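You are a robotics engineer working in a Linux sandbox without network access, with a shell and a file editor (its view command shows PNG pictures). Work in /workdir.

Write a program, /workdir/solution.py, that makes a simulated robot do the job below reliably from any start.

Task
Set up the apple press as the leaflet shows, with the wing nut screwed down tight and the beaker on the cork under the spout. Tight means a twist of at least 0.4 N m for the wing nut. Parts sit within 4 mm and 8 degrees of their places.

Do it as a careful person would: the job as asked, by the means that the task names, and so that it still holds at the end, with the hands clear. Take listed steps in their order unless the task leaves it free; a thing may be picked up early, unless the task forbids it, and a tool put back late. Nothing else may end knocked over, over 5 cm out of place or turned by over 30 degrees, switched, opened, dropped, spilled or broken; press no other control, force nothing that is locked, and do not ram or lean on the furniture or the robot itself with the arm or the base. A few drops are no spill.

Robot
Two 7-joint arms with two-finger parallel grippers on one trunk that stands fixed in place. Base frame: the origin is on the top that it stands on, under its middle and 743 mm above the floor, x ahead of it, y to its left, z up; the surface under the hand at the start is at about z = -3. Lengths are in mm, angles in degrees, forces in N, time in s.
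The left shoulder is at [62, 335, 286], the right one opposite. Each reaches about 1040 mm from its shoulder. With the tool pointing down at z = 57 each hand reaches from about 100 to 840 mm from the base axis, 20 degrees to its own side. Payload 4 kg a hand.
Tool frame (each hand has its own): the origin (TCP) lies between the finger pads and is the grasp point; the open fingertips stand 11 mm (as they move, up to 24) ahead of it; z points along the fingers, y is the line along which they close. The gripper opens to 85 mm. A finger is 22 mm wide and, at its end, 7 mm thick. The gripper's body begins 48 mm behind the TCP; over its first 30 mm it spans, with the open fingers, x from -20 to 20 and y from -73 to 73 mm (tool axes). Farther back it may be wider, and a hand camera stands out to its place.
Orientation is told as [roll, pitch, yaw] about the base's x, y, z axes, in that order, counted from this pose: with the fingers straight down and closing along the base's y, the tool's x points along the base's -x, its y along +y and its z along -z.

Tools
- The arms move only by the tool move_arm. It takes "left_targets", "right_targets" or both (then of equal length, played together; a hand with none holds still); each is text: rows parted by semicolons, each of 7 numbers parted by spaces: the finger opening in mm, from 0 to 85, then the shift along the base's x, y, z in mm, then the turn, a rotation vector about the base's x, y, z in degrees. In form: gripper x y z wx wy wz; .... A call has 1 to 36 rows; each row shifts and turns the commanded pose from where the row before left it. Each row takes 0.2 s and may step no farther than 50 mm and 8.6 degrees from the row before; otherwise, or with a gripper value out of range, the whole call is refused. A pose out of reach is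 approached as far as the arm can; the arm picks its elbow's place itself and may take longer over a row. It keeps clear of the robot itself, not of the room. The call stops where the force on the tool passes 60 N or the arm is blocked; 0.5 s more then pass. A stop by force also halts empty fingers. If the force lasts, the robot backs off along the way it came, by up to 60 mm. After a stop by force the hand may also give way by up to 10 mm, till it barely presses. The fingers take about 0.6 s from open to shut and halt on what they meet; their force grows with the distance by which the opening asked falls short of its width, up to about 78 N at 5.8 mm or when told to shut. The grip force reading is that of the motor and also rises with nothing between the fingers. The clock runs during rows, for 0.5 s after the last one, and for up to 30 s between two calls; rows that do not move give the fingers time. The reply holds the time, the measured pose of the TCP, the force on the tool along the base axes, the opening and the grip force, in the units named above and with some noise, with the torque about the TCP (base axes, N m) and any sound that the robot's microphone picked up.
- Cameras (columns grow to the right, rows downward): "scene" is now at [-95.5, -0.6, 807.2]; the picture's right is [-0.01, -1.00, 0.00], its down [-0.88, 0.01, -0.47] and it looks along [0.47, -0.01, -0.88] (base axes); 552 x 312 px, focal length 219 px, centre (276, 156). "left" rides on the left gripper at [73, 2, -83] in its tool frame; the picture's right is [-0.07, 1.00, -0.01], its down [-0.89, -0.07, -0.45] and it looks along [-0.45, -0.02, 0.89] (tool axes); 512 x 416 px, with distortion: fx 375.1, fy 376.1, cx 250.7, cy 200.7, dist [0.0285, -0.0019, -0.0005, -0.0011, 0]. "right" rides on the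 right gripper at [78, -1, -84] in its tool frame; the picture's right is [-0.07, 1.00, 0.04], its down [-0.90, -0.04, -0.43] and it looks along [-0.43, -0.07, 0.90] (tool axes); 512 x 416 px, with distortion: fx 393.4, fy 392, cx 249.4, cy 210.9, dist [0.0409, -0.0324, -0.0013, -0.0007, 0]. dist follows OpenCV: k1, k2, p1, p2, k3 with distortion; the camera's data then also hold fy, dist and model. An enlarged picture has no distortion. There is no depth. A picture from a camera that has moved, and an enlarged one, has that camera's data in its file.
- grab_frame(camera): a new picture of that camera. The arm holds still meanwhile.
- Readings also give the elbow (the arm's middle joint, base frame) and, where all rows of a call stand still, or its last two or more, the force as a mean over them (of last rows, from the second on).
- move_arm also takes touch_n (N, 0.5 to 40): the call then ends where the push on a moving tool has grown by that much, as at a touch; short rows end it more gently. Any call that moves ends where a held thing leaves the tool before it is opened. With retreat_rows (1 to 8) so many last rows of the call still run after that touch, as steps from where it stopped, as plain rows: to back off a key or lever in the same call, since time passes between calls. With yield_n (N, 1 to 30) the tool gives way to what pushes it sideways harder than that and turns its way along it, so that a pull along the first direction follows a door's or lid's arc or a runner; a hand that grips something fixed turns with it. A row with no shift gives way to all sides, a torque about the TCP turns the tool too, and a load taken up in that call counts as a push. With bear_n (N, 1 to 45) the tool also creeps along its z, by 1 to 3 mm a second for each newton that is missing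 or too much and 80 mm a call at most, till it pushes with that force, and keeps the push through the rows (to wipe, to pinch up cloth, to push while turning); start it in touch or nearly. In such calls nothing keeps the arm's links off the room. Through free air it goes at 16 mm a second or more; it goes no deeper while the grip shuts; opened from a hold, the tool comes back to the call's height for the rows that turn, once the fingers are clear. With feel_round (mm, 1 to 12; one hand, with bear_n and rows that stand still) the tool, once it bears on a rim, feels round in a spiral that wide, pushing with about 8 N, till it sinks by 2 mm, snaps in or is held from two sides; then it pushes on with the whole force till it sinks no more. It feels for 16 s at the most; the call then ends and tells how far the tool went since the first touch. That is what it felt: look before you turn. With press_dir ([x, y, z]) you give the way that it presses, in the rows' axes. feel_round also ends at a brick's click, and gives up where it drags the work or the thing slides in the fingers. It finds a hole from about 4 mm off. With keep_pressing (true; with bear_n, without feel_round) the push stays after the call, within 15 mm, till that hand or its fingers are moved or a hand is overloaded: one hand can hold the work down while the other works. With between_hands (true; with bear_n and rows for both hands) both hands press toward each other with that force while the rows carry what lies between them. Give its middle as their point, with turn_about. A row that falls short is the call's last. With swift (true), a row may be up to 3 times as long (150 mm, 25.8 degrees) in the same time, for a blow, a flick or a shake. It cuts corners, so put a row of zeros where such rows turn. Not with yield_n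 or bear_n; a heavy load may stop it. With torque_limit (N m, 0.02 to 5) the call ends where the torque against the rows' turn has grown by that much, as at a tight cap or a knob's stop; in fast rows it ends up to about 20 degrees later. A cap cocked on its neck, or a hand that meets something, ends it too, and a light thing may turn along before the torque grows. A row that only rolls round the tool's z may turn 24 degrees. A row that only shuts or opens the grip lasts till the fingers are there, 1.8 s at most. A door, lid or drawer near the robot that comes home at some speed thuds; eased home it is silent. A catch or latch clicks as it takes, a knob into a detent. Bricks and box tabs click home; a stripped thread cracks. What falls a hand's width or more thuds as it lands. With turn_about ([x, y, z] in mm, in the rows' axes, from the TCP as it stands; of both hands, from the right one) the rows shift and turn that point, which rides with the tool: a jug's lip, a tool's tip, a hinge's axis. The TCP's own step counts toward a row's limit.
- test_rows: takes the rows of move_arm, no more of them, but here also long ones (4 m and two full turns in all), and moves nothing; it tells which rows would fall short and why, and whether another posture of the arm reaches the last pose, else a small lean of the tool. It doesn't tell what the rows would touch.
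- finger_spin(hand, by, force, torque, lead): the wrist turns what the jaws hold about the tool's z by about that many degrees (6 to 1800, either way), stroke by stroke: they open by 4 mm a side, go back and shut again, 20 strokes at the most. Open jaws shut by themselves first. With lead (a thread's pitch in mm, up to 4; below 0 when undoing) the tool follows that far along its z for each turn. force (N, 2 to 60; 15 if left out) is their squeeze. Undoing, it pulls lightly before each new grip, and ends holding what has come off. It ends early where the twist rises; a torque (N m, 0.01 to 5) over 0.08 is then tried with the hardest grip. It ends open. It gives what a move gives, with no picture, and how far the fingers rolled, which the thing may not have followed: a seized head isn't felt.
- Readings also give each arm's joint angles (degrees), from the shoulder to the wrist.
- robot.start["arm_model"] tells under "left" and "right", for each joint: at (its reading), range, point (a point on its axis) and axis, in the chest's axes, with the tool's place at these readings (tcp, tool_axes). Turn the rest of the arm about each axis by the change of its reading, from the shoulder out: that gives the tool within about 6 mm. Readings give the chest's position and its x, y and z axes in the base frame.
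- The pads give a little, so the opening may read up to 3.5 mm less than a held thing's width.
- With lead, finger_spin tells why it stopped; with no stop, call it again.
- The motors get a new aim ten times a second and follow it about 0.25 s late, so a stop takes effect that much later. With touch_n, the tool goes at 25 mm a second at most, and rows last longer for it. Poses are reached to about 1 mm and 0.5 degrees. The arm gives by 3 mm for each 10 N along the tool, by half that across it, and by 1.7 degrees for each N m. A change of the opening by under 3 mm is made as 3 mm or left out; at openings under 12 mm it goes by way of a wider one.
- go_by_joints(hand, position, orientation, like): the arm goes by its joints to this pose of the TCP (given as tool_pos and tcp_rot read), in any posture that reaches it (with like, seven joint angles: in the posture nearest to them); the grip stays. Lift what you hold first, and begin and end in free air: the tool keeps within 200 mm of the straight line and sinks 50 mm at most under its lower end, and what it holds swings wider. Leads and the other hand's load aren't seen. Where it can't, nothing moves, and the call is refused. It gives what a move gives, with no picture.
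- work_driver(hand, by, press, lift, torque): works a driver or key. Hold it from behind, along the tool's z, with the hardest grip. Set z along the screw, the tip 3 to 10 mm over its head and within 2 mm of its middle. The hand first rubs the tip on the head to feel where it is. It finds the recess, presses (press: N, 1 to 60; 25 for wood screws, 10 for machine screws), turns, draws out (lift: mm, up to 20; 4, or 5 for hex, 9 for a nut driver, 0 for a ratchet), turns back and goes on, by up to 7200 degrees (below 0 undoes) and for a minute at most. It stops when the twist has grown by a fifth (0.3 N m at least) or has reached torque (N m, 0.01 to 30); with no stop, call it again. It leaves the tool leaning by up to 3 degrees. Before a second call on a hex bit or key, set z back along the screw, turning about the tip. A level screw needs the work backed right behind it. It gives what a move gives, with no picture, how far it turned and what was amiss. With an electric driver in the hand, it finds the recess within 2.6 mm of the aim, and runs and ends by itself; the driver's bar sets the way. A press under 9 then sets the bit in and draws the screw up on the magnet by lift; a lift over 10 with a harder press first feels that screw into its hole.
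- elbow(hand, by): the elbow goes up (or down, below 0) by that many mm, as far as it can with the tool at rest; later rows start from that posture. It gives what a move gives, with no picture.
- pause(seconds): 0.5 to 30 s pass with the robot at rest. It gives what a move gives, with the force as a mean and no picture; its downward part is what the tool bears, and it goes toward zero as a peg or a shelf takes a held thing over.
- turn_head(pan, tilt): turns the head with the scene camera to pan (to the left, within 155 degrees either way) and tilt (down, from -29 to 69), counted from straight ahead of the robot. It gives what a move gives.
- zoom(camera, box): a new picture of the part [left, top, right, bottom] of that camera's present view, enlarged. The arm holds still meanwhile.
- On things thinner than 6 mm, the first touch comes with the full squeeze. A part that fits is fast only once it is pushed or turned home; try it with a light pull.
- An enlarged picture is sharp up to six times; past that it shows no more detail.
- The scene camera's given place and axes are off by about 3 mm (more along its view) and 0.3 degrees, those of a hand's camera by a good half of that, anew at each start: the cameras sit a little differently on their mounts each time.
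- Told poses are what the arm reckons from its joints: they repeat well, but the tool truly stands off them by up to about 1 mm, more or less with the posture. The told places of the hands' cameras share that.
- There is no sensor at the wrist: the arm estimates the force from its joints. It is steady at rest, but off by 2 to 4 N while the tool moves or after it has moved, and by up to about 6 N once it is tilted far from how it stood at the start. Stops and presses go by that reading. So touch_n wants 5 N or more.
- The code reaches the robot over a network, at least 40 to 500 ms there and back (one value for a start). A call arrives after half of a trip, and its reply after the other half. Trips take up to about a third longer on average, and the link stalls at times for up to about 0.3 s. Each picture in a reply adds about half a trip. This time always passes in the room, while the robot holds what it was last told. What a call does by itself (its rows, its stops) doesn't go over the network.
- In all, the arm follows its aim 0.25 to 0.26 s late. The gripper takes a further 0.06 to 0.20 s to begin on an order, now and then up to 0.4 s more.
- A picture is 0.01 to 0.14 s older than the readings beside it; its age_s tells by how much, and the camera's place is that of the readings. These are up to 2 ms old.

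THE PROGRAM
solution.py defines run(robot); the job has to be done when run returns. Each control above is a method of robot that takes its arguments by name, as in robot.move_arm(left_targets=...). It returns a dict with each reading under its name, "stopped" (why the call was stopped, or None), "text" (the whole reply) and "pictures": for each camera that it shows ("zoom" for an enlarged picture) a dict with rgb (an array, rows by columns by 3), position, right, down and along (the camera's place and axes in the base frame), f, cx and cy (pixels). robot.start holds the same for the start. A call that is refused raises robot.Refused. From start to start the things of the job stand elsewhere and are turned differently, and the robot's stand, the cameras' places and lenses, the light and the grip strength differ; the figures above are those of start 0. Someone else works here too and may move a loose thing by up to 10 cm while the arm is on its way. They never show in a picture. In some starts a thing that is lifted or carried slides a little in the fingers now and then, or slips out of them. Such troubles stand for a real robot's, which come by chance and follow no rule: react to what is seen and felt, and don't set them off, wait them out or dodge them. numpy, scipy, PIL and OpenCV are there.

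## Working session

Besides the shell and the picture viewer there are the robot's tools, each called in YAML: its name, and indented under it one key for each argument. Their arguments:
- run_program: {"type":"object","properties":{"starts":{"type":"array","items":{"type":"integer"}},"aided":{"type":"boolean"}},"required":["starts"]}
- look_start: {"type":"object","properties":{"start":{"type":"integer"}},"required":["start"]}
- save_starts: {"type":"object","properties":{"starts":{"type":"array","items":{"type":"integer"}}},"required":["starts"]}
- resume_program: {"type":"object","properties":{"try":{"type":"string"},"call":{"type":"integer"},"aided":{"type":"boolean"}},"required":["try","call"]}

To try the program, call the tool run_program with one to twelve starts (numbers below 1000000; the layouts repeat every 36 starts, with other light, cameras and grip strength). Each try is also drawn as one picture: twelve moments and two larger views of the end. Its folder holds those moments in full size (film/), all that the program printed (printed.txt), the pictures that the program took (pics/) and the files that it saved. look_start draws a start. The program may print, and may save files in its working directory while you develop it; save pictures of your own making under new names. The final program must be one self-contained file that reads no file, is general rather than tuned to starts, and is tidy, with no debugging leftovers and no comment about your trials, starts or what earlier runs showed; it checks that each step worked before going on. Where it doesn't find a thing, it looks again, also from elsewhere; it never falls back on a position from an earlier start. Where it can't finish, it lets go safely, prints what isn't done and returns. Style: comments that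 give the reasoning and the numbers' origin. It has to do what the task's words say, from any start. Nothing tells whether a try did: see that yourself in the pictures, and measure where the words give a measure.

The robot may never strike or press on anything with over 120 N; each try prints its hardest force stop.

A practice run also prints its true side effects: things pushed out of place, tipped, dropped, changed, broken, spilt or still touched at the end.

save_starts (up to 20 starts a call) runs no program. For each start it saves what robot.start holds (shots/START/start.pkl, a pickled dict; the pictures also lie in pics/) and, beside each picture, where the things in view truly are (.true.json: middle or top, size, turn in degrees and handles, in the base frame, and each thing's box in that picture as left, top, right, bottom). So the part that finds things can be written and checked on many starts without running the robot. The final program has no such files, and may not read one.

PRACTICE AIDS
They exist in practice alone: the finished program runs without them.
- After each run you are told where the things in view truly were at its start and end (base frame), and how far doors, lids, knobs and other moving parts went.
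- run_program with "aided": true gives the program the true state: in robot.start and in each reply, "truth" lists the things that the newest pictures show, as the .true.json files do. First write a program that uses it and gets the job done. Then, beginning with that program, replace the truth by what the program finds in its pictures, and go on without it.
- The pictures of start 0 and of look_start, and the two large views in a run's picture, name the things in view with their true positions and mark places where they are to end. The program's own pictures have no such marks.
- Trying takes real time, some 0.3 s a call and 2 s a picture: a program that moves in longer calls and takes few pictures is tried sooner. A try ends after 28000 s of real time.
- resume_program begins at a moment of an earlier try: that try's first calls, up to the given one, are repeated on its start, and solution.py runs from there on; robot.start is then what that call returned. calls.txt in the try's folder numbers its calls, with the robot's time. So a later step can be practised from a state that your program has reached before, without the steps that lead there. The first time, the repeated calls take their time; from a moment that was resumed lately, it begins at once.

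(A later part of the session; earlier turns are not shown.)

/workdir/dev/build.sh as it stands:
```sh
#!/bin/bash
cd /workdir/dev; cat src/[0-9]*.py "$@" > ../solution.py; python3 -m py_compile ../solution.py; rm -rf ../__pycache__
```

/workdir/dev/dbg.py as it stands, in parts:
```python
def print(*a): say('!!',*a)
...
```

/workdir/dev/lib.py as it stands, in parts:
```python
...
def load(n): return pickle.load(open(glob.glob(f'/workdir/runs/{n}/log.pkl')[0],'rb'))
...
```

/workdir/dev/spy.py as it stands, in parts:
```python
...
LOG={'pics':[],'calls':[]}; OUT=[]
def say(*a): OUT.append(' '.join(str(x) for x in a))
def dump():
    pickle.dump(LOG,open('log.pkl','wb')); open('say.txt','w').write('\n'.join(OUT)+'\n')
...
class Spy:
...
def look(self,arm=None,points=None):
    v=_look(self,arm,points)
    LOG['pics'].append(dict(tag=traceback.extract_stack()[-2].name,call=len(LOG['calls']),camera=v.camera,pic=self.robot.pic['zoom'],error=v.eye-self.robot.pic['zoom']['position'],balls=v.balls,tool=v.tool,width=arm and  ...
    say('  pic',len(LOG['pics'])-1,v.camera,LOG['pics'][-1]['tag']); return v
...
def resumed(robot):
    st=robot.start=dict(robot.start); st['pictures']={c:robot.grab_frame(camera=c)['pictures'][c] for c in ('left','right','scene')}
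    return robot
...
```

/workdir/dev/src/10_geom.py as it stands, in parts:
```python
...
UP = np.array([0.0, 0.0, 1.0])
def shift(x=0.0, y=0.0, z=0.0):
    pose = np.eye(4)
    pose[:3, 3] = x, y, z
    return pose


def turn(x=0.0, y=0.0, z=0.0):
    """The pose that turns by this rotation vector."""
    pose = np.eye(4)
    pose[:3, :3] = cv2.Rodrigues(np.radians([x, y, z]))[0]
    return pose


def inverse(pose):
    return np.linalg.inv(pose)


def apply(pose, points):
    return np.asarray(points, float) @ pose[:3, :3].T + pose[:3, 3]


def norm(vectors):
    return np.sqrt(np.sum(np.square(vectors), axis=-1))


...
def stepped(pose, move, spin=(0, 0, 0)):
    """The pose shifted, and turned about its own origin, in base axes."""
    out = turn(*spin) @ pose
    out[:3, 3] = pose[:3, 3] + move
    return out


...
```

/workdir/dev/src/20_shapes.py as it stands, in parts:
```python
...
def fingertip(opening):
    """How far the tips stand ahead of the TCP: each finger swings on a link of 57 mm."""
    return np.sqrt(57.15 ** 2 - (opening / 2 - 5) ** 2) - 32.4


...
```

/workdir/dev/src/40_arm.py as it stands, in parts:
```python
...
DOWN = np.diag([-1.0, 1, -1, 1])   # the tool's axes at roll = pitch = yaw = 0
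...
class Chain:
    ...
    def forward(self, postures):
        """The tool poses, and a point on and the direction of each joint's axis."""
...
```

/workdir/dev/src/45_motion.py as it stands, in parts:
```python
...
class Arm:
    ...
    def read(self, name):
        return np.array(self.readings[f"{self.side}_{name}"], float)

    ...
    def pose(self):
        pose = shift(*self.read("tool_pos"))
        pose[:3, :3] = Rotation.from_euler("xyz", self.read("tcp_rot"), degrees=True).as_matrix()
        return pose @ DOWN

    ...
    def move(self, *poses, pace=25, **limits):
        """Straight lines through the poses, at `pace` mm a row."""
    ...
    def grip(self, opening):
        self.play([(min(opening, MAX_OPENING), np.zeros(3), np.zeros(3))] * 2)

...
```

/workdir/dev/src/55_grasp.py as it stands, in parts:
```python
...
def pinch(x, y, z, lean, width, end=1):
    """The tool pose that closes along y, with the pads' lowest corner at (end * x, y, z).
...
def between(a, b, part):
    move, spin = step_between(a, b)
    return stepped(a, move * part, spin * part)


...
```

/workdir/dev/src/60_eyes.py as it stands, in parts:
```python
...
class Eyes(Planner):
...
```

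```bash
cd /workdir/dev; cat x2.py; cat src/60_eyes.py; python3 - <<'E'
import pickle,numpy as np
L=pickle.load(open('../runs/016_start6/log.pkl','rb'))
for i in (36,37,59,60):
    print(L['calls'][i][0],{k:np.round(v,1) if not isinstance(v,str) else v for k,v in L['calls'][i][1].items()},L['calls'][i][2]['time'])
print(L['calls'][57][2]['right_tcp_rot'],L['calls'][57][2]['right_joint angles'])
print(L['calls'][60][2]['text'])
print(L['calls'][61][2]['text'][-300:])
E
```

```text
def work(robot):
    J=Eyes(robot); a=J.arms[1]; s=0.975; home=a.pose
    def B():
        J.look(a); t=[t for t in robot.truth if t['name']=='press basket'][0]; return t
    t=B(); d=home[:2,3]-t['centre'][:2]; y=home[:2,1]*np.sign(home[:2,1]@d); yaw=np.degrees(np.arctan2(y[1],y[0]))-90
    end=-np.sign((turn(z=-yaw)@home)[0,2])
    for lean,roll,z in ((40,0,0),(28,0,0),(10,0,0),(28,15,0),(28,25,0),(28,-12,0)):
        t=B(); P=shift(*t['centre'][:2],-10)@turn(z=yaw); an=np.radians(lean); w=7+22*np.sin(np.radians(abs(roll)))
        G=P@shift(0,58*s,63*s)@turn(x=-roll)@shift(end*(2-11*np.cos(an)),0,-9*s+11*np.sin(an))@turn(z=90-90*end)@turn(y=lean)@DOWN@turn(z=180)@shift(z=-fingertip(7))
        a.move(stepped(G,30*UP)); a.grip(w+8); a.move(stepped(G,-10*UP),pace=4,touch_n=6); say('==',lean,roll,'touch',(a.pose[2,3]-G[2,3]).round(1))
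        a.move(stepped(a.aim,(0.5+4*np.sin(np.radians(abs(roll))))*UP)); a.grip(0); H=a.aim
        a.move(stepped(H,45*UP),pace=5); t=B(); say('  lifted',t['centre'],t['tilt'],t['foot_top_z'])
        a.move(stepped(H,80*UP),stepped(H,45*UP),pace=40); t=B(); say('  shaken',t['centre'],t['tilt'],t['foot_top_z'])
        a.move(H,pace=4,touch_n=14); a.grip(30); a.move(stepped(H,40*UP))
def run(robot):
    try: work(resumed(Spy(robot)))
    except Exception: say(traceback.format_exc())
    dump()


# --------------------------------------------------------------------------------------
# Looking: where the press, the parts and the room's fixtures are.
# --------------------------------------------------------------------------------------

KIT = {"drain board": 1, "basket": 1, "half-moon": 2, "block": 4, "pressure plate": 1,
       "wing nut": 1, "beaker": 1}


class Eyes(Planner):
    def __init__(self, robot):
        readings = dict(robot.start)
        super().__init__([Arm(robot, readings, side) for side in ("left", "right")])
        self.robot = robot
        self.head, self.head_error = View("scene", readings["pictures"]["scene"]), np.zeros(3)
        self.gone = []   # parts, at the places where they then were not

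    def robot_balls(self, looking=None):
        return np.vstack([MAST, *(arm.post for arm in self.arms),
                          *(arm.body[:LINKS if arm is looking else None] for arm in self.arms)])

    def look(self, arm=None, points=None):
        """A picture round the points, by that arm's camera or else by the head's."""
        lens = copy.copy(arm.lens if arm else self.head)
        if arm:
            lens.pose = arm.pose @ arm.mount
        box = np.r_[0, 0, lens.size]
        if points is not None:
            pixels = lens.project(points)
            low = np.clip(pixels.min(axis=0), 0, lens.size - 40)
            box = np.r_[low, np.clip(pixels.max(axis=0), low + 40, lens.size)]
        picture = self.robot.zoom(camera=lens.camera, box=box.tolist())["pictures"]["zoom"]
        if not arm:
            return View("scene", picture, self.head_error, self.robot_balls(), [TRUNK])
        view = View(arm.side, picture, arm.pose[:3, :3] @ arm.camera_error, self.robot_balls(arm))
        # The arm settles a little after a reply, so the picture tells best where the tool was.
        view.tool, view.width = View(arm.side, picture).pose @ inverse(arm.mount), arm.width
        view.hands = [gripper(round(arm.width)).at(view.tool)]
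        return view

    def calibrate(self, arm):
        """The open fingers give the camera's distance from them, the nearly shut ones its aim."""
        views = []
        for opening in (30, MAX_OPENING):
            arm.grip(opening)
            box = Box((-15, -opening / 2 - 13, -30), (15, opening / 2 + 13, fingertip(opening) + 5))
            views.append(self.look(arm, apply(arm.pose, box.corners)))
            views[-1].hands = []
        error, result = fit_pads(views)
        if result.support > 0.6:
            arm.camera_error += error

    def face(self, arm, target, distance, slants, bearings):
        """Brings a hand's camera to look at the target, from one of these directions."""
        lines, screens = [], [TRUNK, self.press] if target[2] < 50 else []
        for slant, bearing in itertools.product(slants, bearings):
            # The target comes 6 degrees above the picture's middle, clear of the fingers.
            eye = (shift(*target) @ turn(z=bearing) @ turn(y=slant) @ shift(z=distance)
                   @ DOWN @ turn(z=-90) @ turn(x=-6))
            sight = target[None], eye[:3, 3]
            if not any([balls_hide(self.posts, *sight), *(each.hides(*sight) for each in screens)]):
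                lines.append([eye @ inverse(arm.mount)] * 2)
        line = self.cheapest(arm, None, lines, self.courses(arm, lines), lambda index: 1, 0.01)
        with contextlib.suppress(NoWay):
            if line:
                self.approach(line)
                return True
        return False

    def handiest(self, target):
        """The arms, first the one that has the target at an easy distance and room to move."""
        return sorted(self.arms, key=lambda arm: (self.cramped(arm),
                                                  abs(norm(target - arm.chain.foot) - 480)))

    def survey(self):
        """The bench in four enlarged pictures by the head's camera, which overlap."""
        points = bench_map(self.press, 20, 80)
        rows, columns = np.array(points.shape[:2]) // 2 + 3
        return [self.look(None, points[::a][:rows, ::b][:, :columns].reshape(-1, 3))
                for a, b in itertools.product((1, -1), repeat=2)]

    def get_bearings(self):
        """Finds the press, with it the bench, and then what stands and lies on the bench."""
        for arm in (None, *self.arms):
            wide = self.look(arm)
            tray = find_tray(wide)
            if tray is not None:
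                close = self.look(arm, tray + Box((-160, -160, -80), (160, 160, 80)).corners)
                self.press, result = fit_press(close, wide, tray)
                if result.support > 0.45:
                    break
        else:
            for arm in self.arms:   # upward is the one way that is surely free
                arm.move(stepped(arm.aim, 30 * UP, (0, 0, self.random.uniform(-20, 20))))
            raise Trouble("the press was not found")
        self.leaflet, views = find_leaflet(wide, self.press), self.survey()
        self.measure_press()
        if not arm:
            # Where the head's camera sees the press now tells how far that camera is off.
            self.head_error[:2] = -fit([close], [(upright(self.press), ())], (5, 5, 1e-3, 1)).x[:2]
            for view in views:
                view.pose[:3, 3] = self.head.eye + self.head_error
        self.find_leaflet(wide)
        self.note(views, 0.4)

    def measure_press(self):
        """Views from three sides give the press's size and height, which one view confounds."""
        press, views, target = self.press, [], apply(self.press.frame, (15, 0, 110))
        arm, bearings = self.handiest(target)[self.setbacks % 2], np.arange(0, 360, 15)
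        while len(views) < 3 and self.face(arm, target, 340, [28], bearings):
            views.append(self.look(arm, around(press, 12)))
            x, y, _ = views[-1].eye - target
            bearings = bearings[np.abs(wrap(bearings - np.degrees(np.arctan2(y, x)))) > 100]

        def place(x, view):
            # It grows about the tray, whose place is the best known.
            pose = stepped(press.pose, x[:3] - UP * TRAY_RIM * x[4] / 100, (0, 0, x[3]))
            return press.at(pose, press.scale * (1 + x[4] / 100))

        result = fit(views, [(place, ())], (8, 8, 8, 2, 3), (5, 5, 6, 1, 1.5))
        result = fit(views, [(place, ())], (8, 8, 8, 2, 3), (1.5, 1.5, 2, 0.5, 0.7), result.x)
        if len(views) < 2 or result.support < 0.5:
            raise Trouble("the press could not be measured")
        self.press = place(result.x, None)

    def find_leaflet(self, view):
        """Where the arms hide it from the head, a hand looks along the back of the bench."""
        self.leaflet = find_leaflet(view, self.press) or find_leaflet(self.look(), self.press)
        for x, distance in ((350, 600), (250, 700), (-300, 600), (450, 520)):
            target = apply(self.press.pose, (x, 230, 90))
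            for arm in self.handiest(target):
                if not self.leaflet and self.face(arm, target, distance, (35, 50),
                                                  yaw_of(self.press.pose) - np.arange(45, 136, 15)):
                    self.leaflet = find_leaflet(self.look(arm), self.press)
                    break

    def missing(self):
        """The kinds of which not all parts are accounted for."""
        known = [part.kind for part in self.loose + self.fitted]
        return [kind for kind, count in KIT.items() if known.count(kind) < count]

    def note(self, views, least, doubted=()):
        for part in find_parts(views, self.press, self.missing(), self.things, least):
            if part.kind in self.missing() and not any(
                    part.kind == other.kind and apart(part, other) < 6 for other in doubted):
                self.loose.append(part)

    def search(self, kinds, rounds):
        """Looks for missing parts with the head, and with a hand where least has been seen."""
        points = bench_map(self.press, 40, 100).reshape(-1, 3) + 10 * UP
        free = np.min([thing.distance(points) for thing in self.things], axis=0) > 15
        last = [part for part in self.gone if part.kind in kinds][-1:]
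        chance = free * sum(np.exp(-(norm(points - thing.centre) / reach) ** 2) / reach
                            for thing, reach in zip([self.press, *last], (400, 130)))
        for k in range(rounds):
            if not set(kinds) & set(self.missing()):
                return
            views = [] if k % 3 else self.survey()
            if k:
                near = cdist(points, points) < 110
                best = np.argmax(chance * (near @ chance))
                for arm in self.handiest(points[best]):
                    if self.face(arm, points[best], 420, (12, 30), range(0, 360, 30)):
                        views.append(self.look(arm))
                        break
                chance[near[best]] *= 0.4
            # A doubtful find is worth a closer look once nothing better turns up.
            self.note(views, max(0.4 - 0.02 * k, 0.25), self.gone * (k < 3))
            for view in views:
                chance[view.sees(points, self.things)] *= 0.3


def apart(a, b):
    """How far the edges of two things of a kind are from one another."""
    return cdist(a.points[::7], b.points).min(axis=1).max()


def around(thing, margin):
    """Points that enclose a thing with a margin."""
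    return (thing.points[::5, None] + margin * np.vstack([np.eye(3), -np.eye(3)])).reshape(-1, 3)
go_by_joints {'hand': 'right', 'position': array([423.1, -16.9, 323.3]), 'orientation': array([  0.1, -38. , -43.6]), 'like': array([58.3, 28.2, -7.6, 78.7, 39.2, 88.4, 64.5])} 60.1
go_by_joints {'hand': 'right', 'position': array([321.1, -61.3, 315.6]), 'orientation': array([ -0. , -38. , -23.4]), 'like': array([ 72.1,  10.2,  -4.2, 106.3,  39.6,  75.2,  65.7])} 62.1
go_by_joints {'hand': 'right', 'position': array([171.5, 145.9, 293.8]), 'orientation': array([ 17.8, -26.7, 128.6]), 'like': array([ 57.7,  29.6,  -0.6,  77.9, -30.3,  83.2, -98.8])} 108.4
go_by_joints {'hand': 'right', 'position': array([388.7, -61.6, 377.7]), 'orientation': array([ 18.2, -27.4,  90.7]), 'like': array([  15.3,   19. ,   -2.8,   79.3,  -29.8,   92.5, -101.3])} 110.5
[17.8, -26.7, 128.6] [56.3, 40.2, -0.5, 76.7, -30.8, 75.8, -92.7]
time: 110.5
left_tool_pos: [387.4, 504.8, 435.7]
left_tcp_rot: [0.0, 0.1, -38.0]
left_ft_force: [0.9, 0.5, 0.5]
left_wrist_torque: [-0.04, 0.29, 0.05]
left_gripper_width: 85.1
left_grip_force: 0.2
left_joint angles: [17.9, 11.0, 59.5, 75.4, -9.5, 98.9, -102.4]
left_elbow: [144.0, 311.8, 698.1]
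right_tool_pos: [343.3, 15.3, 357.8]
right_tcp_rot: [17.9, -27.4, 102.3]
right_ft_force: [-0.1, -2.3, 2.9]
right_wrist_torque: [-0.1, -0.33, -0.2]
right_gripper_width: 0.0
right_grip_force: 24.9
right_joint angles: [28.5, 22.2, -1.9, 78.2, -30.1, 90.1, -100.9]
right_elbow: [201.9, -258.9, 676.0]
chest position: [0.1, 0.0, 285.7]
chest axes: [[1.0, -0.0003, 0.0], [0.0003, 1.0, 0.0001], [0.0, -0.0001, 1.0]]
head pan, tilt: [-7.8, 64.8]
heard: thud
stopped (right hand): the held thing left the tool; the commanded pose is now the measured one
t angles: [28.9, 22.4, -2.0, 78.4, -30.2, 90.0, -100.8]
right_elbow: [203.0, -257.1, 674.9]
right joints allow a turn about the tool's z of: [80.0, -350.0]
chest position: [0.1, 0.2, 285.7]
chest axes: [[1.0, 0.0, 0.0], [0.0, 1.0, 0.0], [0.0, 0.0, 1.0]]
head pan, tilt: [-7.8, 64.8]
heard: thud, thud
```

```bash
cd /workdir/dev; cat > x4.py <<'E'
def work(robot):
    J=Eyes(robot); a=J.arms[1]; a.opening=0
    def B(tag):
        J.look(a); t=[t for t in robot.truth if t['name']=='press basket']
        if t: t=t[0]; say('  ',tag,'rel',np.array(t['centre'])-a.pose[:3,3],'tool',apply(inverse(a.pose),np.array(t['centre'],float)),'tilt',t['tilt'])
    B('start')
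    for q in ([57.7,29.6,-0.6,77.9,-30.3,83.2,-98.8],[15.3,19.,-2.8,79.3,-29.8,92.5,-101.3]):
        P=a.chain.forward(np.array(q))[0][0]; A=a.aim
        for k in range(1,7):
            a.move(between(A,P,k/6),pace=10); B(k)
def run(robot):
    try: work(resumed(Spy(robot)))
    except Exception: say(traceback.format_exc())
    dump()
E
./build.sh aid.py spy.py x4.py
```

```text
(no output)
```

resume_program:
  try: "016_start6"
  call: 58
  aided: true

```text
start 6: the program ran to its end; ended at 118 s after 19 calls; force stops 0; side effects: sr basket on the floor; picture: runs/017_start6/film.png
truly, at the start (base frame, mm): drain board middle [494.0, -6.0, 1.0], turned 87.0 degrees; press basket middle [162.0, 134.0, 25.0], turned 49.0 degrees; half-moon plate middle [473.0, 365.0, 2.0], turned 127.0 degrees; half-moon plate middle [218.0, 274.0, 2.0], turned 147.0 degrees; notched block middle [480.0, 227.0, 0.0], turned 26.0 degrees; notched block middle [296.0, -402.0, 0.0], turned 111.0 degrees; notched block middle [490.0, -205.0, 0.0], turned -68.0 degrees; notched block middle [290.0, -299.0, 0.0], turned 103.0 degrees; pressure plate middle [391.0, -284.0, 0.0], turned 44.0 degrees; enamel beaker middle [179.0, -175.0, 16.0], turned -101.0 degrees; wing nut middle [476.0, -399.0, 2.0], turned 114.0 degrees
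truly, at the end (base frame, mm): drain board middle [328.0, -65.0, 81.0], turned 111.0 degrees; press basket middle [201.0, 248.0, 55.0], turned 26.0 degrees; half-moon plate middle [473.0, 365.0, 2.0], turned 127.0 degrees; half-moon plate middle [227.0, 315.0, 4.0], turned 150.0 degrees; notched block middle [480.0, 227.0, 0.0], turned 26.0 degrees; notched block middle [296.0, -402.0, 0.0], turned 111.0 degrees; notched block middle [490.0, -205.0, 0.0], turned -68.0 degrees; notched block middle [290.0, -299.0, 0.0], turned 103.0 degrees; pressure plate middle [391.0, -284.0, 0.0], turned 44.0 degrees; enamel beaker middle [179.0, -175.0, 16.0], turned -101.0 degrees; wing nut middle [476.0, -399.0, 2.0], turned 114.0 degrees
```

```bash
cd /workdir; d=$(ls -dt runs/* | head -1); echo $d; grep -v '^  pic' $d/say.txt | cut -c1-200
```

```text
runs/017_start6
   start rel [-46.6 -40.  -42.4] tool [21.  47.2 53.9] tilt 0
  #5 t108 mo r [200.5 170.8 217.4] F [-0.5 -1.4 -8. ] T [0.5, -0.55, -0.21] w 12.1 30.3 
   1 rel [-46.5 -39.8 -42.4] tool [20.9 47.  53.9] tilt 0
  #7 t109 mo r [194.7 165.8 232.6] F [-0.5 -0.7 -9.1] T [0.35, -0.39, -0.14] w 12.1 30.9 
   2 rel [-46.7 -39.8 -42.6] tool [20.9 47.  54.1] tilt 0
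  #9 t110 mo r [188.4 160.6 247.7] F [-0.3 -0.2 -8.2] T [0.29, -0.3, 0.03] w 12.1 30.3 
   3 rel [-46.4 -39.6 -41.7] tool [20.5 46.9 53.3] tilt 0
  #11 t111 mo r [183.3 156.1 263.4] F [-0.8 -1.2 -9.1] T [0.44, -0.38, -0.13] w 12.1 30.6 
   4 rel [-46.3 -40.1 -42.4] tool [21.2 47.  53.7] tilt 0
  #13 t112 mo r [176.7 151.2 278. ] F [ 0.9 -0.6 -8.1] T [0.43, -0.19, 0.02] w 12.1 30.3 
   5 rel [-46.7 -40.2 -42. ] tool [20.9 47.5 53.6] tilt 0
  #15 t114 mo r [170.8 145.9 293.3] F [-0.4 -0.7 -7.9] T [0.37, -0.34, -0.04] w 12.1 30.4 
   6 rel [-46.8 -39.9 -42.3] tool [20.8 47.2 53.9] tilt 0
  #17 t116 mo r [206.9 111.  307.2] F [-1.6 -0.1 -7.6] T [0.15, -0.69, -0.09] w 12.1 30.5 
   1 rel [-50.9 -34.  -42.2] tool [20.7 46.8 53.9] tilt 0
  #19 t118 mo r [243.7  76.2 321.7] F [-0.4 -0.1  0.1] T [-0.14, 0.01, -0.02] w 0.0 25.0 stopped in row 6 (right hand): the held thing left the tool; the commanded pose is now the measured one
Traceback (most recent call last):
  File "solution.py", line 1891, in run
    try: work(resumed(Spy(robot)))
         ~~~~^^^^^^^^^^^^^^^^^^^^^
  File "solution.py", line 1889, in work
    a.move(between(A,P,k/6),pace=10); B(k)
    ~~~~~~^^^^^^^^^^^^^^^^^^^^^^^^^^
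  File "solution.py", line 911, in move
    return self.play(rows, **limits)
           ~~~~~~~~~^^^^^^^^^^^^^^^^
  File "solution.py", line 900, in play
    raise Trouble(f"the {self.side} arm was stopped: {stopped}")
<run_path>.Trouble: the right arm was stopped: stopped in row 6 (right hand): the held thing left the tool; the commanded pose is now the measured one
```

```bash
cd /workdir/dev; python3 - <<'E'
import pickle,numpy as np
L=pickle.load(open('../runs/017_start6/log.pkl','rb'))
for i in (4,5,6): print(L['calls'][i][0],[k for k in L['calls'][i][2] if not k.startswith(('left','right'))], L['calls'][i][2].get('truth') and len(L['calls'][i][2]['truth']))
print(L['calls'][5][2]['truth'][0])
E
cat > x4.py <<'E'
def work(robot):
    J=Eyes(robot); a=J.arms[1]; s=0.975; home=a.pose
    def B(tag=None):
        J.look(a); t=[t for t in robot.truth if t['name']=='press basket'][0]
        say('  B',tag,'rel',np.array(t['centre'])-a.pose[:3,3],'tilt',t['tilt'],'w',a.width); return t
    t=B(); d=home[:2,3]-t['centre'][:2]; y=home[:2,1]*np.sign(home[:2,1]@d); yaw=np.degrees(np.arctan2(y[1],y[0]))-90
    P=shift(*t['centre'][:2],-10)@turn(z=yaw)
    G=P@shift(0,36*s,24)@DOWN@shift(z=-fingertip(48))
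    if G[:3,0]@home[:3,0]<0: G=G@turn(z=180)
    a.move(stepped(G,70*UP)); a.grip(58); a.move(G,pace=5,touch_n=8); a.grip(0); H=stepped(a.aim,60*UP)
    a.move(H,pace=6); B('lifted')
    for k in range(24):
        a.move(stepped(H,(0,-60*(1-k%2),0)),pace=15); B(k)
def run(robot):
    try: work(resumed(Spy(robot)))
    except Exception: say(traceback.format_exc())
    dump()
E
./build.sh aid.py spy.py x4.py
```

```text
move_arm ['stopped', 'text', 'time', 'chest position', 'chest axes', 'head pan, tilt', 'truth'] 11
zoom ['stopped', 'text', '1.00 times; it has an f, cx and cy of its own', 'truth'] 11
move_arm ['stopped', 'text', 'time', 'chest position', 'chest axes', 'head pan, tilt', 'truth'] 11
{'name': 'drain board', 'centre': [328.0, -65.0, 81.0], 'size': [131.0, 131.0, 21.0], 'yaw': 111.0, 'tilt': 0, 'foot_top_z': [71.0, 92.0]}
```

resume_program:
  try: "016_start6"
  call: 49
  aided: true

```text
start 6: the program ran to its end; ended at 144 s after 58 calls; force stops 0; side effects: sr basket is still touched; picture: runs/018_start6/film.png
truly, at the start (base frame, mm): drain board middle [494.0, -6.0, 1.0], turned 87.0 degrees; press basket middle [162.0, 134.0, 25.0], turned 49.0 degrees; half-moon plate middle [473.0, 365.0, 2.0], turned 127.0 degrees; half-moon plate middle [218.0, 274.0, 2.0], turned 147.0 degrees; notched block middle [480.0, 227.0, 0.0], turned 26.0 degrees; notched block middle [296.0, -402.0, 0.0], turned 111.0 degrees; notched block middle [490.0, -205.0, 0.0], turned -68.0 degrees; notched block middle [290.0, -299.0, 0.0], turned 103.0 degrees; pressure plate middle [391.0, -284.0, 0.0], turned 44.0 degrees; enamel beaker middle [179.0, -175.0, 16.0], turned -101.0 degrees; wing nut middle [476.0, -399.0, 2.0],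 turned 114.0 degrees
truly, at the end (base frame, mm): drain board middle [328.0, -65.0, 81.0], turned 111.0 degrees; press basket middle [162.0, 134.0, 81.0], turned 51.0 degrees; half-moon plate middle [473.0, 365.0, 2.0], turned 127.0 degrees; half-moon plate middle [218.0, 274.0, 2.0], turned 147.0 degrees; notched block middle [480.0, 227.0, 0.0], turned 26.0 degrees; notched block middle [490.0, -205.0, 0.0], turned -68.0 degrees; notched block middle [290.0, -299.0, 0.0], turned 103.0 degrees; pressure plate middle [391.0, -284.0, 0.0], turned 44.0 degrees; enamel beaker middle [179.0, -175.0, 16.0], turned -101.0 degrees; wing nut middle [476.0, -399.0, 2.0], turned 114.0 degrees
```

```bash
cd /workdir; d=$(ls -dt runs/* | head -1); echo $d; grep -v '^  pic' $d/say.txt | head -8| cut -c1-200;  grep -vE '^  (pic|#)' $d/say.txt | cut -c1-200
```

```text
runs/018_start6
  B None rel [ -88.9  -28.2 -118.4] tilt 0 w 34.8
  #5 t95 mo r [186.3 159.1 105.6] F [-0.4 -0.2 -0.2] T [-0.1, -0.22, 0.05] w 85.1 0.1 
  #6 t96 mo r [185.9 159.1 105.5] F [-1.3 -0.3  0.1] T [-0.12, -0.35, -0.01] w 58.3 0.1 
  #7 t99 mo r [185.8 159.8  35.1] F [-1.  -1.2 -1.4] T [0.0, -0.09, 0.02] w 58.3 0.0 
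  #8 t101 mo r [185.8 159.5  35.1] F [-2.2 -1.8 -0.2] T [0.28, -0.45, 0.0] w 49.9 30.3 
  #9 t103 mo r [186.1 159.8  95.9] F [-0.6  0.  -7.9] T [0.09, -0.2, 0.0] w 49.9 30.8 
  B lifted rel [-24.1 -25.8 -10.9] tilt 0 w 49.9
  #11 t105 mo r [186.6  99.6  96.5] F [-0.3 -0.2 -8.5] T [0.14, -0.21, -0.05] w 49.9 30.6 
  B None rel [ -88.9  -28.2 -118.4] tilt 0 w 34.8
  B lifted rel [-24.1 -25.8 -10.9] tilt 0 w 49.9
  B 0 rel [-24.6 -25.6 -10.5] tilt 0 w 49.9
  B 1 rel [-24.4 -26.1 -10.4] tilt 0 w 49.9
  B 2 rel [-23.9 -25.4 -10.2] tilt 0 w 49.9
  B 3 rel [-24.3 -26.1 -10.8] tilt 0 w 49.9
  B 4 rel [-23.7 -26.  -14.1] tilt 0 w 49.9
  B 5 rel [-24.  -25.8 -14.8] tilt 1 w 49.5
  B 6 rel [-24.1 -26.  -14.6] tilt 1 w 49.5
  B 7 rel [-24.5 -25.8 -14.6] tilt 1 w 49.5
  B 8 rel [-24.2 -26.5 -14.5] tilt 1 w 49.5
  B 9 rel [-24.3 -26.  -14.9] tilt 1 w 49.5
  B 10 rel [-24.2 -25.7 -14.2] tilt 1 w 49.5
  B 11 rel [-24.  -25.5 -14.7] tilt 1 w 49.5
  B 12 rel [-24.1 -26.4 -14.5] tilt 1 w 49.5
  B 13 rel [-24.4 -26.5 -14.6] tilt 1 w 49.5
  B 14 rel [-24.3 -25.9 -14.6] tilt 1 w 49.5
  B 15 rel [-24.5 -26.1 -14.1] tilt 1 w 49.5
  B 16 rel [-24.8 -25.4 -14.4] tilt 1 w 49.5
  B 17 rel [-24.3 -26.4 -14.5] tilt 1 w 49.5
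  B 18 rel [-24.2 -26.2 -14.3] tilt 1 w 49.5
  B 19 rel [-24.6 -25.6 -14. ] tilt 1 w 49.5
  B 20 rel [-23.9 -26.3 -14. ] tilt 1 w 49.5
  B 21 rel [-24.3 -25.6 -14.6] tilt 1 w 49.5
  B 22 rel [-25.  -26.  -14.4] tilt 1 w 49.5
  B 23 rel [-24.6 -26.2 -15. ] tilt 1 w 49.5
```

```bash
cd /workdir/dev; cat > x4.py <<'E'
VAR=[(28,32,0),(28,32,1),(28,42,1),(28,16,0)]
def work(robot):
    J=Eyes(robot); a=J.arms[1]; s=0.975; home=a.pose
    def B(tag=None,pic=True):
        if pic: J.look(a)
        t=[t for t in LOG['calls'][-1][2]['truth'] if t['name']=='press basket'][0]
        say('  B',tag,'rel',np.array(t['centre'])-a.pose[:3,3],'tilt',t['tilt'],t['foot_top_z'],'w',a.width,a.read('grip_force')); return t
    t=B(); d=home[:2,3]-t['centre'][:2]; y=home[:2,1]*np.sign(home[:2,1]@d); yaw=np.degrees(np.arctan2(y[1],y[0]))-90
    end=-np.sign((turn(z=-yaw)@home)[0,2])
    for lean,roll,fixed in VAR:
        t=B(); P=shift(*t['centre'][:2],-10)@turn(z=yaw); r=np.radians(roll); w=(7+15*np.tan(r))/np.cos(r)
        # inner pad face through the rim's inner edge, its tip 15 mm below the rim
        G=P@shift(0,54.5*s,70*s)@turn(x=-roll)@pinch(2,w/2,-15/np.cos(r),lean,w,end)
        a.grip(w+10); a.move(stepped(G,40*UP)); a.move(stepped(G,3*UP),pace=4,touch_n=6); a.grip(w+3); a.move(stepped(G,-6*UP),pace=1.5,touch_n=6); say('==',lean,roll,fixed,'w %.1f'%w,'touch',(a.pose[2,3]-G[2,3]).round(1))
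        a.move(stepped(a.aim,1*UP)); a.grip(w-2 if fixed else 0); H0=a.aim; H=stepped(H0,30*UP)
        a.move(H,pace=5); B('lifted')
        try:
            for k in range(8):
                a.move(stepped(H,(0,-60*(1-k%2),0)),pace=15); B(k)
            a.move(H0,pace=4,touch_n=14)
        except Trouble as e: say('LOST',k)
        a.grip(w+12); a.move(stepped(a.aim,40*UP))
def run(robot):
    try: work(resumed(Spy(robot)))
    except Exception: say(traceback.format_exc())
    dump()
E
./build.sh aid.py spy.py x4.py
```

```text
(no output)
```

resume_program:
  try: "016_start6"
  call: 49
  aided: true

```text
start 6: the program ran to its end; ended at 138 s after 42 calls; force stops 0; side effects: none; picture: runs/019_start6/film.png
truly, at the start (base frame, mm): drain board middle [494.0, -6.0, 1.0], turned 87.0 degrees; press basket middle [162.0, 134.0, 25.0], turned 49.0 degrees; half-moon plate middle [473.0, 365.0, 2.0], turned 127.0 degrees; half-moon plate middle [218.0, 274.0, 2.0], turned 147.0 degrees; notched block middle [480.0, 227.0, 0.0], turned 26.0 degrees; notched block middle [296.0, -402.0, 0.0], turned 111.0 degrees; notched block middle [490.0, -205.0, 0.0], turned -68.0 degrees; notched block middle [290.0, -299.0, 0.0], turned 103.0 degrees; pressure plate middle [391.0, -284.0, 0.0], turned 44.0 degrees; enamel beaker middle [179.0, -175.0, 16.0], turned -101.0 degrees; wing nut middle [476.0, -399.0, 2.0], turned 114.0 degrees
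truly, at the end (base frame, mm): drain board middle [328.0, -65.0, 81.0], turned 111.0 degrees; press basket middle [155.0, 139.0, 25.0], turned 44.0 degrees; half-moon plate middle [473.0, 365.0, 2.0], turned 127.0 degrees; half-moon plate middle [218.0, 274.0, 2.0], turned 147.0 degrees; notched block middle [480.0, 227.0, 0.0], turned 26.0 degrees; notched block middle [296.0, -402.0, 0.0], turned 111.0 degrees; notched block middle [490.0, -205.0, 0.0], turned -68.0 degrees; notched block middle [290.0, -299.0, 0.0], turned 103.0 degrees; pressure plate middle [391.0, -284.0, 0.0], turned 44.0 degrees; enamel beaker middle [179.0, -175.0, 16.0], turned -101.0 degrees; wing nut middle [476.0, -399.0, 2.0], turned 114.0 degrees
```

```bash
cd /workdir; d=$(ls -dt runs/* | head -1); echo $d;  grep -vE '^  (pic|#)' $d/say.txt | cut -c1-200
```

```text
runs/019_start6
  B None rel [ -88.9  -28.2 -118.4] tilt 0 [-10.0, 59.0] w 34.8 0.1
  B None rel [ -88.9  -28.2 -118.4] tilt 0 [-10.0, 59.0] w 34.8 0.1
== 28 32 0 w 19.3 touch -2.0
  B lifted rel [-51.8 -44.2 -30.4] tilt 8 [17.0, 103.0] w 15.2 31.0
  B 0 rel [-51.7 -44.8 -29.7] tilt 8 [17.0, 102.0] w 15.2 30.3
  B 1 rel [-51.3 -44.8 -30.2] tilt 8 [17.0, 103.0] w 15.2 30.8
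  B 2 rel [-52.1 -45.  -30. ] tilt 8 [17.0, 103.0] w 15.2 30.6
  B 3 rel [-51.8 -44.1 -30.4] tilt 8 [16.0, 102.0] w 15.2 30.8
  B 4 rel [-51.2 -44.2 -29.9] tilt 8 [17.0, 103.0] w 15.2 31.2
  B 5 rel [-51.9 -44.9 -30.2] tilt 8 [17.0, 103.0] w 15.2 30.7
  B 6 rel [-51.2 -44.7 -30.3] tilt 8 [16.0, 103.0] w 15.2 30.9
  B 7 rel [-52.1 -44.7 -29.6] tilt 8 [17.0, 103.0] w 15.2 30.3
  B None rel [-50.9 -43.1 -74.1] tilt 0 [-10.0, 59.0] w 31.7 0.0
== 28 32 1 w 19.3 touch -1.9
Traceback (most recent call last):
  File "solution.py", line 1903, in run
    try: work(resumed(Spy(robot)))
         ~~~~^^^^^^^^^^^^^^^^^^^^^
  File "solution.py", line 1895, in work
    a.move(H,pace=5); B('lifted')
    ~~~~~~^^^^^^^^^^
  File "solution.py", line 911, in move
    return self.play(rows, **limits)
           ~~~~~~~~~^^^^^^^^^^^^^^^^
  File "solution.py", line 900, in play
    raise Trouble(f"the {self.side} arm was stopped: {stopped}")
<run_path>.Trouble: the right arm was stopped: stopped in row 5 (right hand): the held thing left the tool; the commanded pose is now the measured one
```

```bash
cd /workdir/dev; cat > x4.py <<'E'
VAR=[(28,32,0),(28,24,0),(28,16,0),(28,32,0),(28,24,0),(28,16,0)]
def work(robot):
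    J=Eyes(robot); a=J.arms[1]; s=0.975; home=a.pose; last=[np.zeros(3)]
    def B(tag=None,pic=True):
        if pic: J.look(a)
        t=[t for t in LOG['calls'][-1][2]['truth'] if t['name']=='press basket'][0]; r=np.array(t['centre'])-a.pose[:3,3]
        if norm(r-last[0])>1.8: say('  B',tag,'t',a.readings['time'],'rel',r,'tilt',t['tilt'],t['foot_top_z'],'w',a.width,a.read('grip_force')); last[0]=r
        return t
    t=B(); d=home[:2,3]-t['centre'][:2]; y=home[:2,1]*np.sign(home[:2,1]@d); yaw=np.degrees(np.arctan2(y[1],y[0]))-90
    end=-np.sign((turn(z=-yaw)@home)[0,2])
    for lean,roll,fixed in VAR:
        t=B(); P=shift(*t['centre'][:2],-10)@turn(z=yaw); r=np.radians(roll); w=(7+15*np.tan(r))/np.cos(r)
        if t['tilt']>5: return
        # inner pad face through the rim's inner edge, its tip 15 mm below the rim
        G=P@shift(0,54.5*s,70*s)@turn(x=-roll)@pinch(2,w/2,-15/np.cos(r),lean,w,end)
        a.grip(w+10); a.move(stepped(G,40*UP)); a.move(stepped(G,3*UP),pace=4,touch_n=6); a.grip(w+3); a.move(stepped(G,-6*UP),pace=1.5,touch_n=6); say('==',lean,roll,fixed,'w %.1f'%w,'touch',(a.pose[2,3]-G[2,3]).round(1))
        a.move(stepped(a.aim,1*UP)); a.grip(w-2 if fixed else 0); H0=a.aim; H=stepped(H0,60*UP); k=-1
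        try:
            a.move(H,pace=6); B('lifted')
            for k in range(12):
                a.move(stepped(H,(0,-60*(1-k%2),0)),pace=15); B(k)
            a.move(H0,pace=4,touch_n=14)
        except Trouble as e: say('LOST',k)
        a.grip(w+12); a.move(stepped(a.aim,40*UP))
def run(robot):
    try: work(resumed(Spy(robot)))
    except Exception: say(traceback.format_exc())
    dump()
E
./build.sh aid.py spy.py x4.py
```

```text
(no output)
```

resume_program:
  try: "016_start6"
  call: 49
  aided: true

```text
start 6: the program ran to its end; ended at 306 s after 200 calls; force stops 0; side effects: none; picture: runs/020_start6/film.png
truly, at the start (base frame, mm): drain board middle [494.0, -6.0, 1.0], turned 87.0 degrees; press basket middle [162.0, 134.0, 25.0], turned 49.0 degrees; half-moon plate middle [473.0, 365.0, 2.0], turned 127.0 degrees; half-moon plate middle [218.0, 274.0, 2.0], turned 147.0 degrees; notched block middle [480.0, 227.0, 0.0], turned 26.0 degrees; notched block middle [296.0, -402.0, 0.0], turned 111.0 degrees; notched block middle [490.0, -205.0, 0.0], turned -68.0 degrees; notched block middle [290.0, -299.0, 0.0], turned 103.0 degrees; pressure plate middle [391.0, -284.0, 0.0], turned 44.0 degrees; enamel beaker middle [179.0, -175.0, 16.0], turned -101.0 degrees; wing nut middle [476.0, -399.0, 2.0], turned 114.0 degrees
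truly, at the end (base frame, mm): drain board middle [328.0, -65.0, 81.0], turned 111.0 degrees; press basket middle [146.0, 150.0, 25.0], turned 36.0 degrees; half-moon plate middle [473.0, 365.0, 2.0], turned 127.0 degrees; half-moon plate middle [218.0, 274.0, 2.0], turned 147.0 degrees; notched block middle [480.0, 227.0, 0.0], turned 26.0 degrees; notched block middle [296.0, -402.0, 0.0], turned 111.0 degrees; notched block middle [490.0, -205.0, 0.0], turned -68.0 degrees; notched block middle [290.0, -299.0, 0.0], turned 103.0 degrees; pressure plate middle [391.0, -284.0, 0.0], turned 44.0 degrees; enamel beaker middle [179.0, -175.0, 16.0], turned -101.0 degrees; wing nut middle [476.0, -399.0, 2.0], turned 114.0 degrees
```

```bash
cd /workdir; d=$(ls -dt runs/* | head -1); echo $d;  grep -vE '^  (pic|#)' $d/say.txt | cut -c1-200
```

```text
runs/020_start6
  B None t 92.6 rel [ -88.9  -28.2 -118.4] tilt 0 [-10.0, 59.0] w 34.8 0.1
== 28 32 0 w 19.3 touch -1.7
  B lifted t 106.0 rel [-51.4 -43.5 -31.4] tilt 7 [47.0, 132.0] w 15.2 31.0
  B 11 t 126.8 rel [-50.9 -45.1 -29.7] tilt 8 [47.0, 132.0] w 15.2 31.4
  B None t 133.9 rel [-49.8 -41.3 -75.5] tilt 0 [-10.0, 59.0] w 31.7 0.1
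== 28 24 0 w 15.0 touch -0.4
  B lifted t 146.2 rel [-49.1 -42.  -42.2] tilt 0 [49.0, 119.0] w 14.1 31.0
  B None t 172.8 rel [-49.2 -41.1 -82.1] tilt 0 [-10.0, 59.0] w 27.3 0.1
== 28 16 0 w 11.8 touch 2.1
LOST -1
  B None t 186.7 rel [ -53.6  -42.8 -129.4] tilt 0 [-10.0, 59.0] w 24.0 0.1
== 28 32 0 w 19.3 touch -2.0
  B lifted t 199.4 rel [-50.1 -45.8 -30.2] tilt 9 [46.0, 135.0] w 15.2 31.0
  B 4 t 208.0 rel [-50.2 -46.4 -28.4] tilt 9 [47.0, 136.0] w 15.2 31.1
  B None t 227.2 rel [-48.4 -43.2 -75.9] tilt 0 [-10.0, 59.0] w 31.2 0.1
== 28 24 0 w 15.0 touch -1.7
  B lifted t 240.0 rel [-47.8 -42.8 -37.3] tilt 3 [49.0, 125.0] w 14.1 30.3
  B 0 t 241.7 rel [-49.4 -43.3 -36.5] tilt 4 [49.0, 126.0] w 14.1 30.7
  B None t 266.7 rel [-49.  -40.7 -79.9] tilt 0 [-10.0, 59.0] w 27.5 0.0
== 28 16 0 w 11.8 touch -1.2
  B lifted t 279.1 rel [-46.8 -39.6 -43.1] tilt 1 [51.0, 120.0] w 12.1 30.5
  B 5 t 289.2 rel [-47.8 -39.9 -41.5] tilt 1 [50.0, 121.0] w 12.1 31.0
```

```bash
cd /workdir/dev; sed -i 's/^VAR=.*/VAR=[(28,16,0)]/' x4.py; ./build.sh aid.py spy.py x4.py
```

```text
(no output)
```

resume_program:
  try: "016_start6"
  call: 49
  aided: true

```text
start 6: the program ran to its end; ended at 133 s after 41 calls; force stops 0; side effects: none; picture: runs/021_start6/film.png
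truly, at the start (base frame, mm): drain board middle [494.0, -6.0, 1.0], turned 87.0 degrees; press basket middle [162.0, 134.0, 25.0], turned 49.0 degrees; half-moon plate middle [473.0, 365.0, 2.0], turned 127.0 degrees; half-moon plate middle [218.0, 274.0, 2.0], turned 147.0 degrees; notched block middle [480.0, 227.0, 0.0], turned 26.0 degrees; notched block middle [296.0, -402.0, 0.0], turned 111.0 degrees; notched block middle [490.0, -205.0, 0.0], turned -68.0 degrees; notched block middle [290.0, -299.0, 0.0], turned 103.0 degrees; pressure plate middle [391.0, -284.0, 0.0], turned 44.0 degrees; enamel beaker middle [179.0, -175.0, 16.0], turned -101.0 degrees; wing nut middle [476.0, -399.0, 2.0], turned 114.0 degrees
truly, at the end (base frame, mm): drain board middle [328.0, -65.0, 81.0], turned 111.0 degrees; press basket middle [161.0, 137.0, 25.0], turned 46.0 degrees; half-moon plate middle [473.0, 365.0, 2.0], turned 127.0 degrees; half-moon plate middle [218.0, 274.0, 2.0], turned 147.0 degrees; notched block middle [480.0, 227.0, 0.0], turned 26.0 degrees; notched block middle [296.0, -402.0, 0.0], turned 111.0 degrees; notched block middle [490.0, -205.0, 0.0], turned -68.0 degrees; notched block middle [290.0, -299.0, 0.0], turned 103.0 degrees; pressure plate middle [391.0, -284.0, 0.0], turned 44.0 degrees; enamel beaker middle [179.0, -175.0, 16.0], turned -101.0 degrees; wing nut middle [476.0, -399.0, 2.0], turned 114.0 degrees
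```

```bash
cd /workdir; d=$(ls -dt runs/* | head -1); echo $d;  grep -vE '^  (pic|#)' $d/say.txt | cut -c1-200; cd dev;  sed -i 's/^VAR=.*/VAR=[(28,25,0)]/' x4.py; ./build.sh aid.py spy.py x4.py
```

```text
runs/021_start6
  B None t 92.6 rel [ -88.9  -28.2 -118.4] tilt 0 [-10.0, 59.0] w 34.8 0.1
== 28 16 0 w 11.8 touch -1.3
  B lifted t 106.2 rel [-46.7 -39.9 -42.4] tilt 0 [51.0, 120.0] w 12.1 31.0
```

resume_program:
  try: "016_start6"
  call: 49
  aided: true

```text
start 6: the program ran to its end; ended at 135 s after 41 calls; force stops 0; side effects: none; picture: runs/022_start6/film.png
truly, at the start (base frame, mm): drain board middle [494.0, -6.0, 1.0], turned 87.0 degrees; press basket middle [162.0, 134.0, 25.0], turned 49.0 degrees; half-moon plate middle [473.0, 365.0, 2.0], turned 127.0 degrees; half-moon plate middle [218.0, 274.0, 2.0], turned 147.0 degrees; notched block middle [480.0, 227.0, 0.0], turned 26.0 degrees; notched block middle [296.0, -402.0, 0.0], turned 111.0 degrees; notched block middle [490.0, -205.0, 0.0], turned -68.0 degrees; notched block middle [290.0, -299.0, 0.0], turned 103.0 degrees; pressure plate middle [391.0, -284.0, 0.0], turned 44.0 degrees; enamel beaker middle [179.0, -175.0, 16.0], turned -101.0 degrees; wing nut middle [476.0, -399.0, 2.0], turned 114.0 degrees
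truly, at the end (base frame, mm): drain board middle [328.0, -65.0, 81.0], turned 111.0 degrees; press basket middle [162.0, 138.0, 25.0], turned 46.0 degrees; half-moon plate middle [473.0, 365.0, 2.0], turned 127.0 degrees; half-moon plate middle [218.0, 274.0, 2.0], turned 147.0 degrees; notched block middle [480.0, 227.0, 0.0], turned 26.0 degrees; notched block middle [296.0, -402.0, 0.0], turned 111.0 degrees; notched block middle [490.0, -205.0, 0.0], turned -68.0 degrees; notched block middle [290.0, -299.0, 0.0], turned 103.0 degrees; pressure plate middle [391.0, -284.0, 0.0], turned 44.0 degrees; enamel beaker middle [179.0, -175.0, 16.0], turned -101.0 degrees; wing nut middle [476.0, -399.0, 2.0], turned 114.0 degrees
```

```bash
cd /workdir; d=$(ls -dt runs/* | head -1); echo $d;  grep -vE '^  (pic|#)' $d/say.txt | cut -c1-200
```

```text
runs/022_start6
  B None t 92.6 rel [ -88.9  -28.2 -118.4] tilt 0 [-10.0, 59.0] w 34.8 0.1
== 28 25 0 w 15.4 touch -1.8
  B lifted t 106.2 rel [-49.4 -42.7 -37.1] tilt 3 [50.0, 125.0] w 14.3 30.7
```

```bash
cd /workdir/dev; python3 - <<'E'
s=open('x4.py').read()
a=s.index("            a.move(H,pace=6)"); b=s.index("        except Trouble")
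s=s[:a]+'''            a.move(stepped(H0,12*UP),stepped(H0,135*UP),pace=12); B('lifted')
            for q in ([171,146,293],[389,-61,378],[250,100,330]):
                A=a.aim; P=stepped(A,q-A[:3,3])
                for k in range(1,7):
                    a.move(between(A,P,k/6),pace=10); B((q,k))
            a.move(H); a.move(H0,pace=4,touch_n=14)
'''+s[b:]
open('x4.py','w').write(s)
E
sed -i 's/^VAR=.*/VAR=[(28,16,0)]/' x4.py; ./build.sh aid.py spy.py x4.py
```

```text
(no output)
```

resume_program:
  try: "016_start6"
  call: 49
  aided: true

```text
start 6: the program ran to its end; ended at 121 s after 33 calls; force stops 0; side effects: sr basket on the floor; picture: runs/023_start6/film.png
truly, at the start (base frame, mm): drain board middle [494.0, -6.0, 1.0], turned 87.0 degrees; press basket middle [162.0, 134.0, 25.0], turned 49.0 degrees; half-moon plate middle [473.0, 365.0, 2.0], turned 127.0 degrees; half-moon plate middle [218.0, 274.0, 2.0], turned 147.0 degrees; notched block middle [480.0, 227.0, 0.0], turned 26.0 degrees; notched block middle [296.0, -402.0, 0.0], turned 111.0 degrees; notched block middle [490.0, -205.0, 0.0], turned -68.0 degrees; notched block middle [290.0, -299.0, 0.0], turned 103.0 degrees; pressure plate middle [391.0, -284.0, 0.0], turned 44.0 degrees; enamel beaker middle [179.0, -175.0, 16.0], turned -101.0 degrees; wing nut middle [476.0, -399.0, 2.0], turned 114.0 degrees
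truly, at the end (base frame, mm): drain board middle [328.0, -65.0, 81.0], turned 111.0 degrees; press basket middle [-862.0, 127.0, -715.0], turned -136.0 degrees; half-moon plate middle [473.0, 365.0, 2.0], turned 127.0 degrees; half-moon plate middle [218.0, 274.0, 2.0], turned 147.0 degrees; notched block middle [480.0, 227.0, 0.0], turned 26.0 degrees; notched block middle [296.0, -402.0, 0.0], turned 111.0 degrees; notched block middle [490.0, -205.0, 0.0], turned -68.0 degrees; notched block middle [290.0, -299.0, 0.0], turned 103.0 degrees; pressure plate middle [391.0, -284.0, 0.0], turned 44.0 degrees; enamel beaker middle [179.0, -175.0, 16.0], turned -101.0 degrees; wing nut middle [476.0, -399.0, 2.0], turned 114.0 degrees
```

```bash
cd /workdir; d=$(ls -dt runs/* | head -1); echo $d;  grep -vE '^  (pic|#)' $d/say.txt | cut -c1-200; cd dev;  sed -i 's/^VAR=.*/VAR=[(28,28,0)]/' x4.py; ./build.sh aid.py spy.py x4.py
```

```text
runs/023_start6
  B None t 92.6 rel [ -88.9  -28.2 -118.4] tilt 0 [-10.0, 59.0] w 34.8 0.1
== 28 16 0 w 11.8 touch -1.2
  B lifted t 106.2 rel [-46.3 -39.6 -42.9] tilt 0 [125.0, 194.0] w 12.1 30.9
LOST 3
```

resume_program:
  try: "016_start6"
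  call: 49
  aided: true

```text
start 6: the program ran to its end; ended at 136 s after 53 calls; force stops 0; side effects: none; picture: runs/024_start6/film.png
truly, at the start (base frame, mm): drain board middle [494.0, -6.0, 1.0], turned 87.0 degrees; press basket middle [162.0, 134.0, 25.0], turned 49.0 degrees; half-moon plate middle [473.0, 365.0, 2.0], turned 127.0 degrees; half-moon plate middle [218.0, 274.0, 2.0], turned 147.0 degrees; notched block middle [480.0, 227.0, 0.0], turned 26.0 degrees; notched block middle [296.0, -402.0, 0.0], turned 111.0 degrees; notched block middle [490.0, -205.0, 0.0], turned -68.0 degrees; notched block middle [290.0, -299.0, 0.0], turned 103.0 degrees; pressure plate middle [391.0, -284.0, 0.0], turned 44.0 degrees; enamel beaker middle [179.0, -175.0, 16.0], turned -101.0 degrees; wing nut middle [476.0, -399.0, 2.0], turned 114.0 degrees
truly, at the end (base frame, mm): drain board middle [328.0, -65.0, 81.0], turned 111.0 degrees; press basket middle [132.0, 93.0, 25.0], turned 50.0 degrees; half-moon plate middle [473.0, 365.0, 2.0], turned 127.0 degrees; half-moon plate middle [218.0, 274.0, 2.0], turned 147.0 degrees; notched block middle [480.0, 227.0, 0.0], turned 26.0 degrees; notched block middle [296.0, -402.0, 0.0], turned 111.0 degrees; notched block middle [490.0, -205.0, 0.0], turned -68.0 degrees; notched block middle [290.0, -299.0, 0.0], turned 103.0 degrees; pressure plate middle [391.0, -284.0, 0.0], turned 44.0 degrees; enamel beaker middle [179.0, -175.0, 16.0], turned -101.0 degrees; wing nut middle [476.0, -399.0, 2.0], turned 114.0 degrees
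```

```bash
cd /workdir; d=$(ls -dt runs/* | head -1); echo $d;  grep -vE '^  (pic|#)' $d/say.txt | cut -c1-200
```

```text
runs/024_start6
  B None t 92.6 rel [ -88.9  -28.2 -118.4] tilt 0 [-10.0, 59.0] w 34.8 0.1
== 28 28 0 w 17.0 touch -1.5
  B lifted t 106.3 rel [-50.3 -43.4 -33.2] tilt 7 [123.0, 206.0] w 14.1 30.1
LOST 6
```

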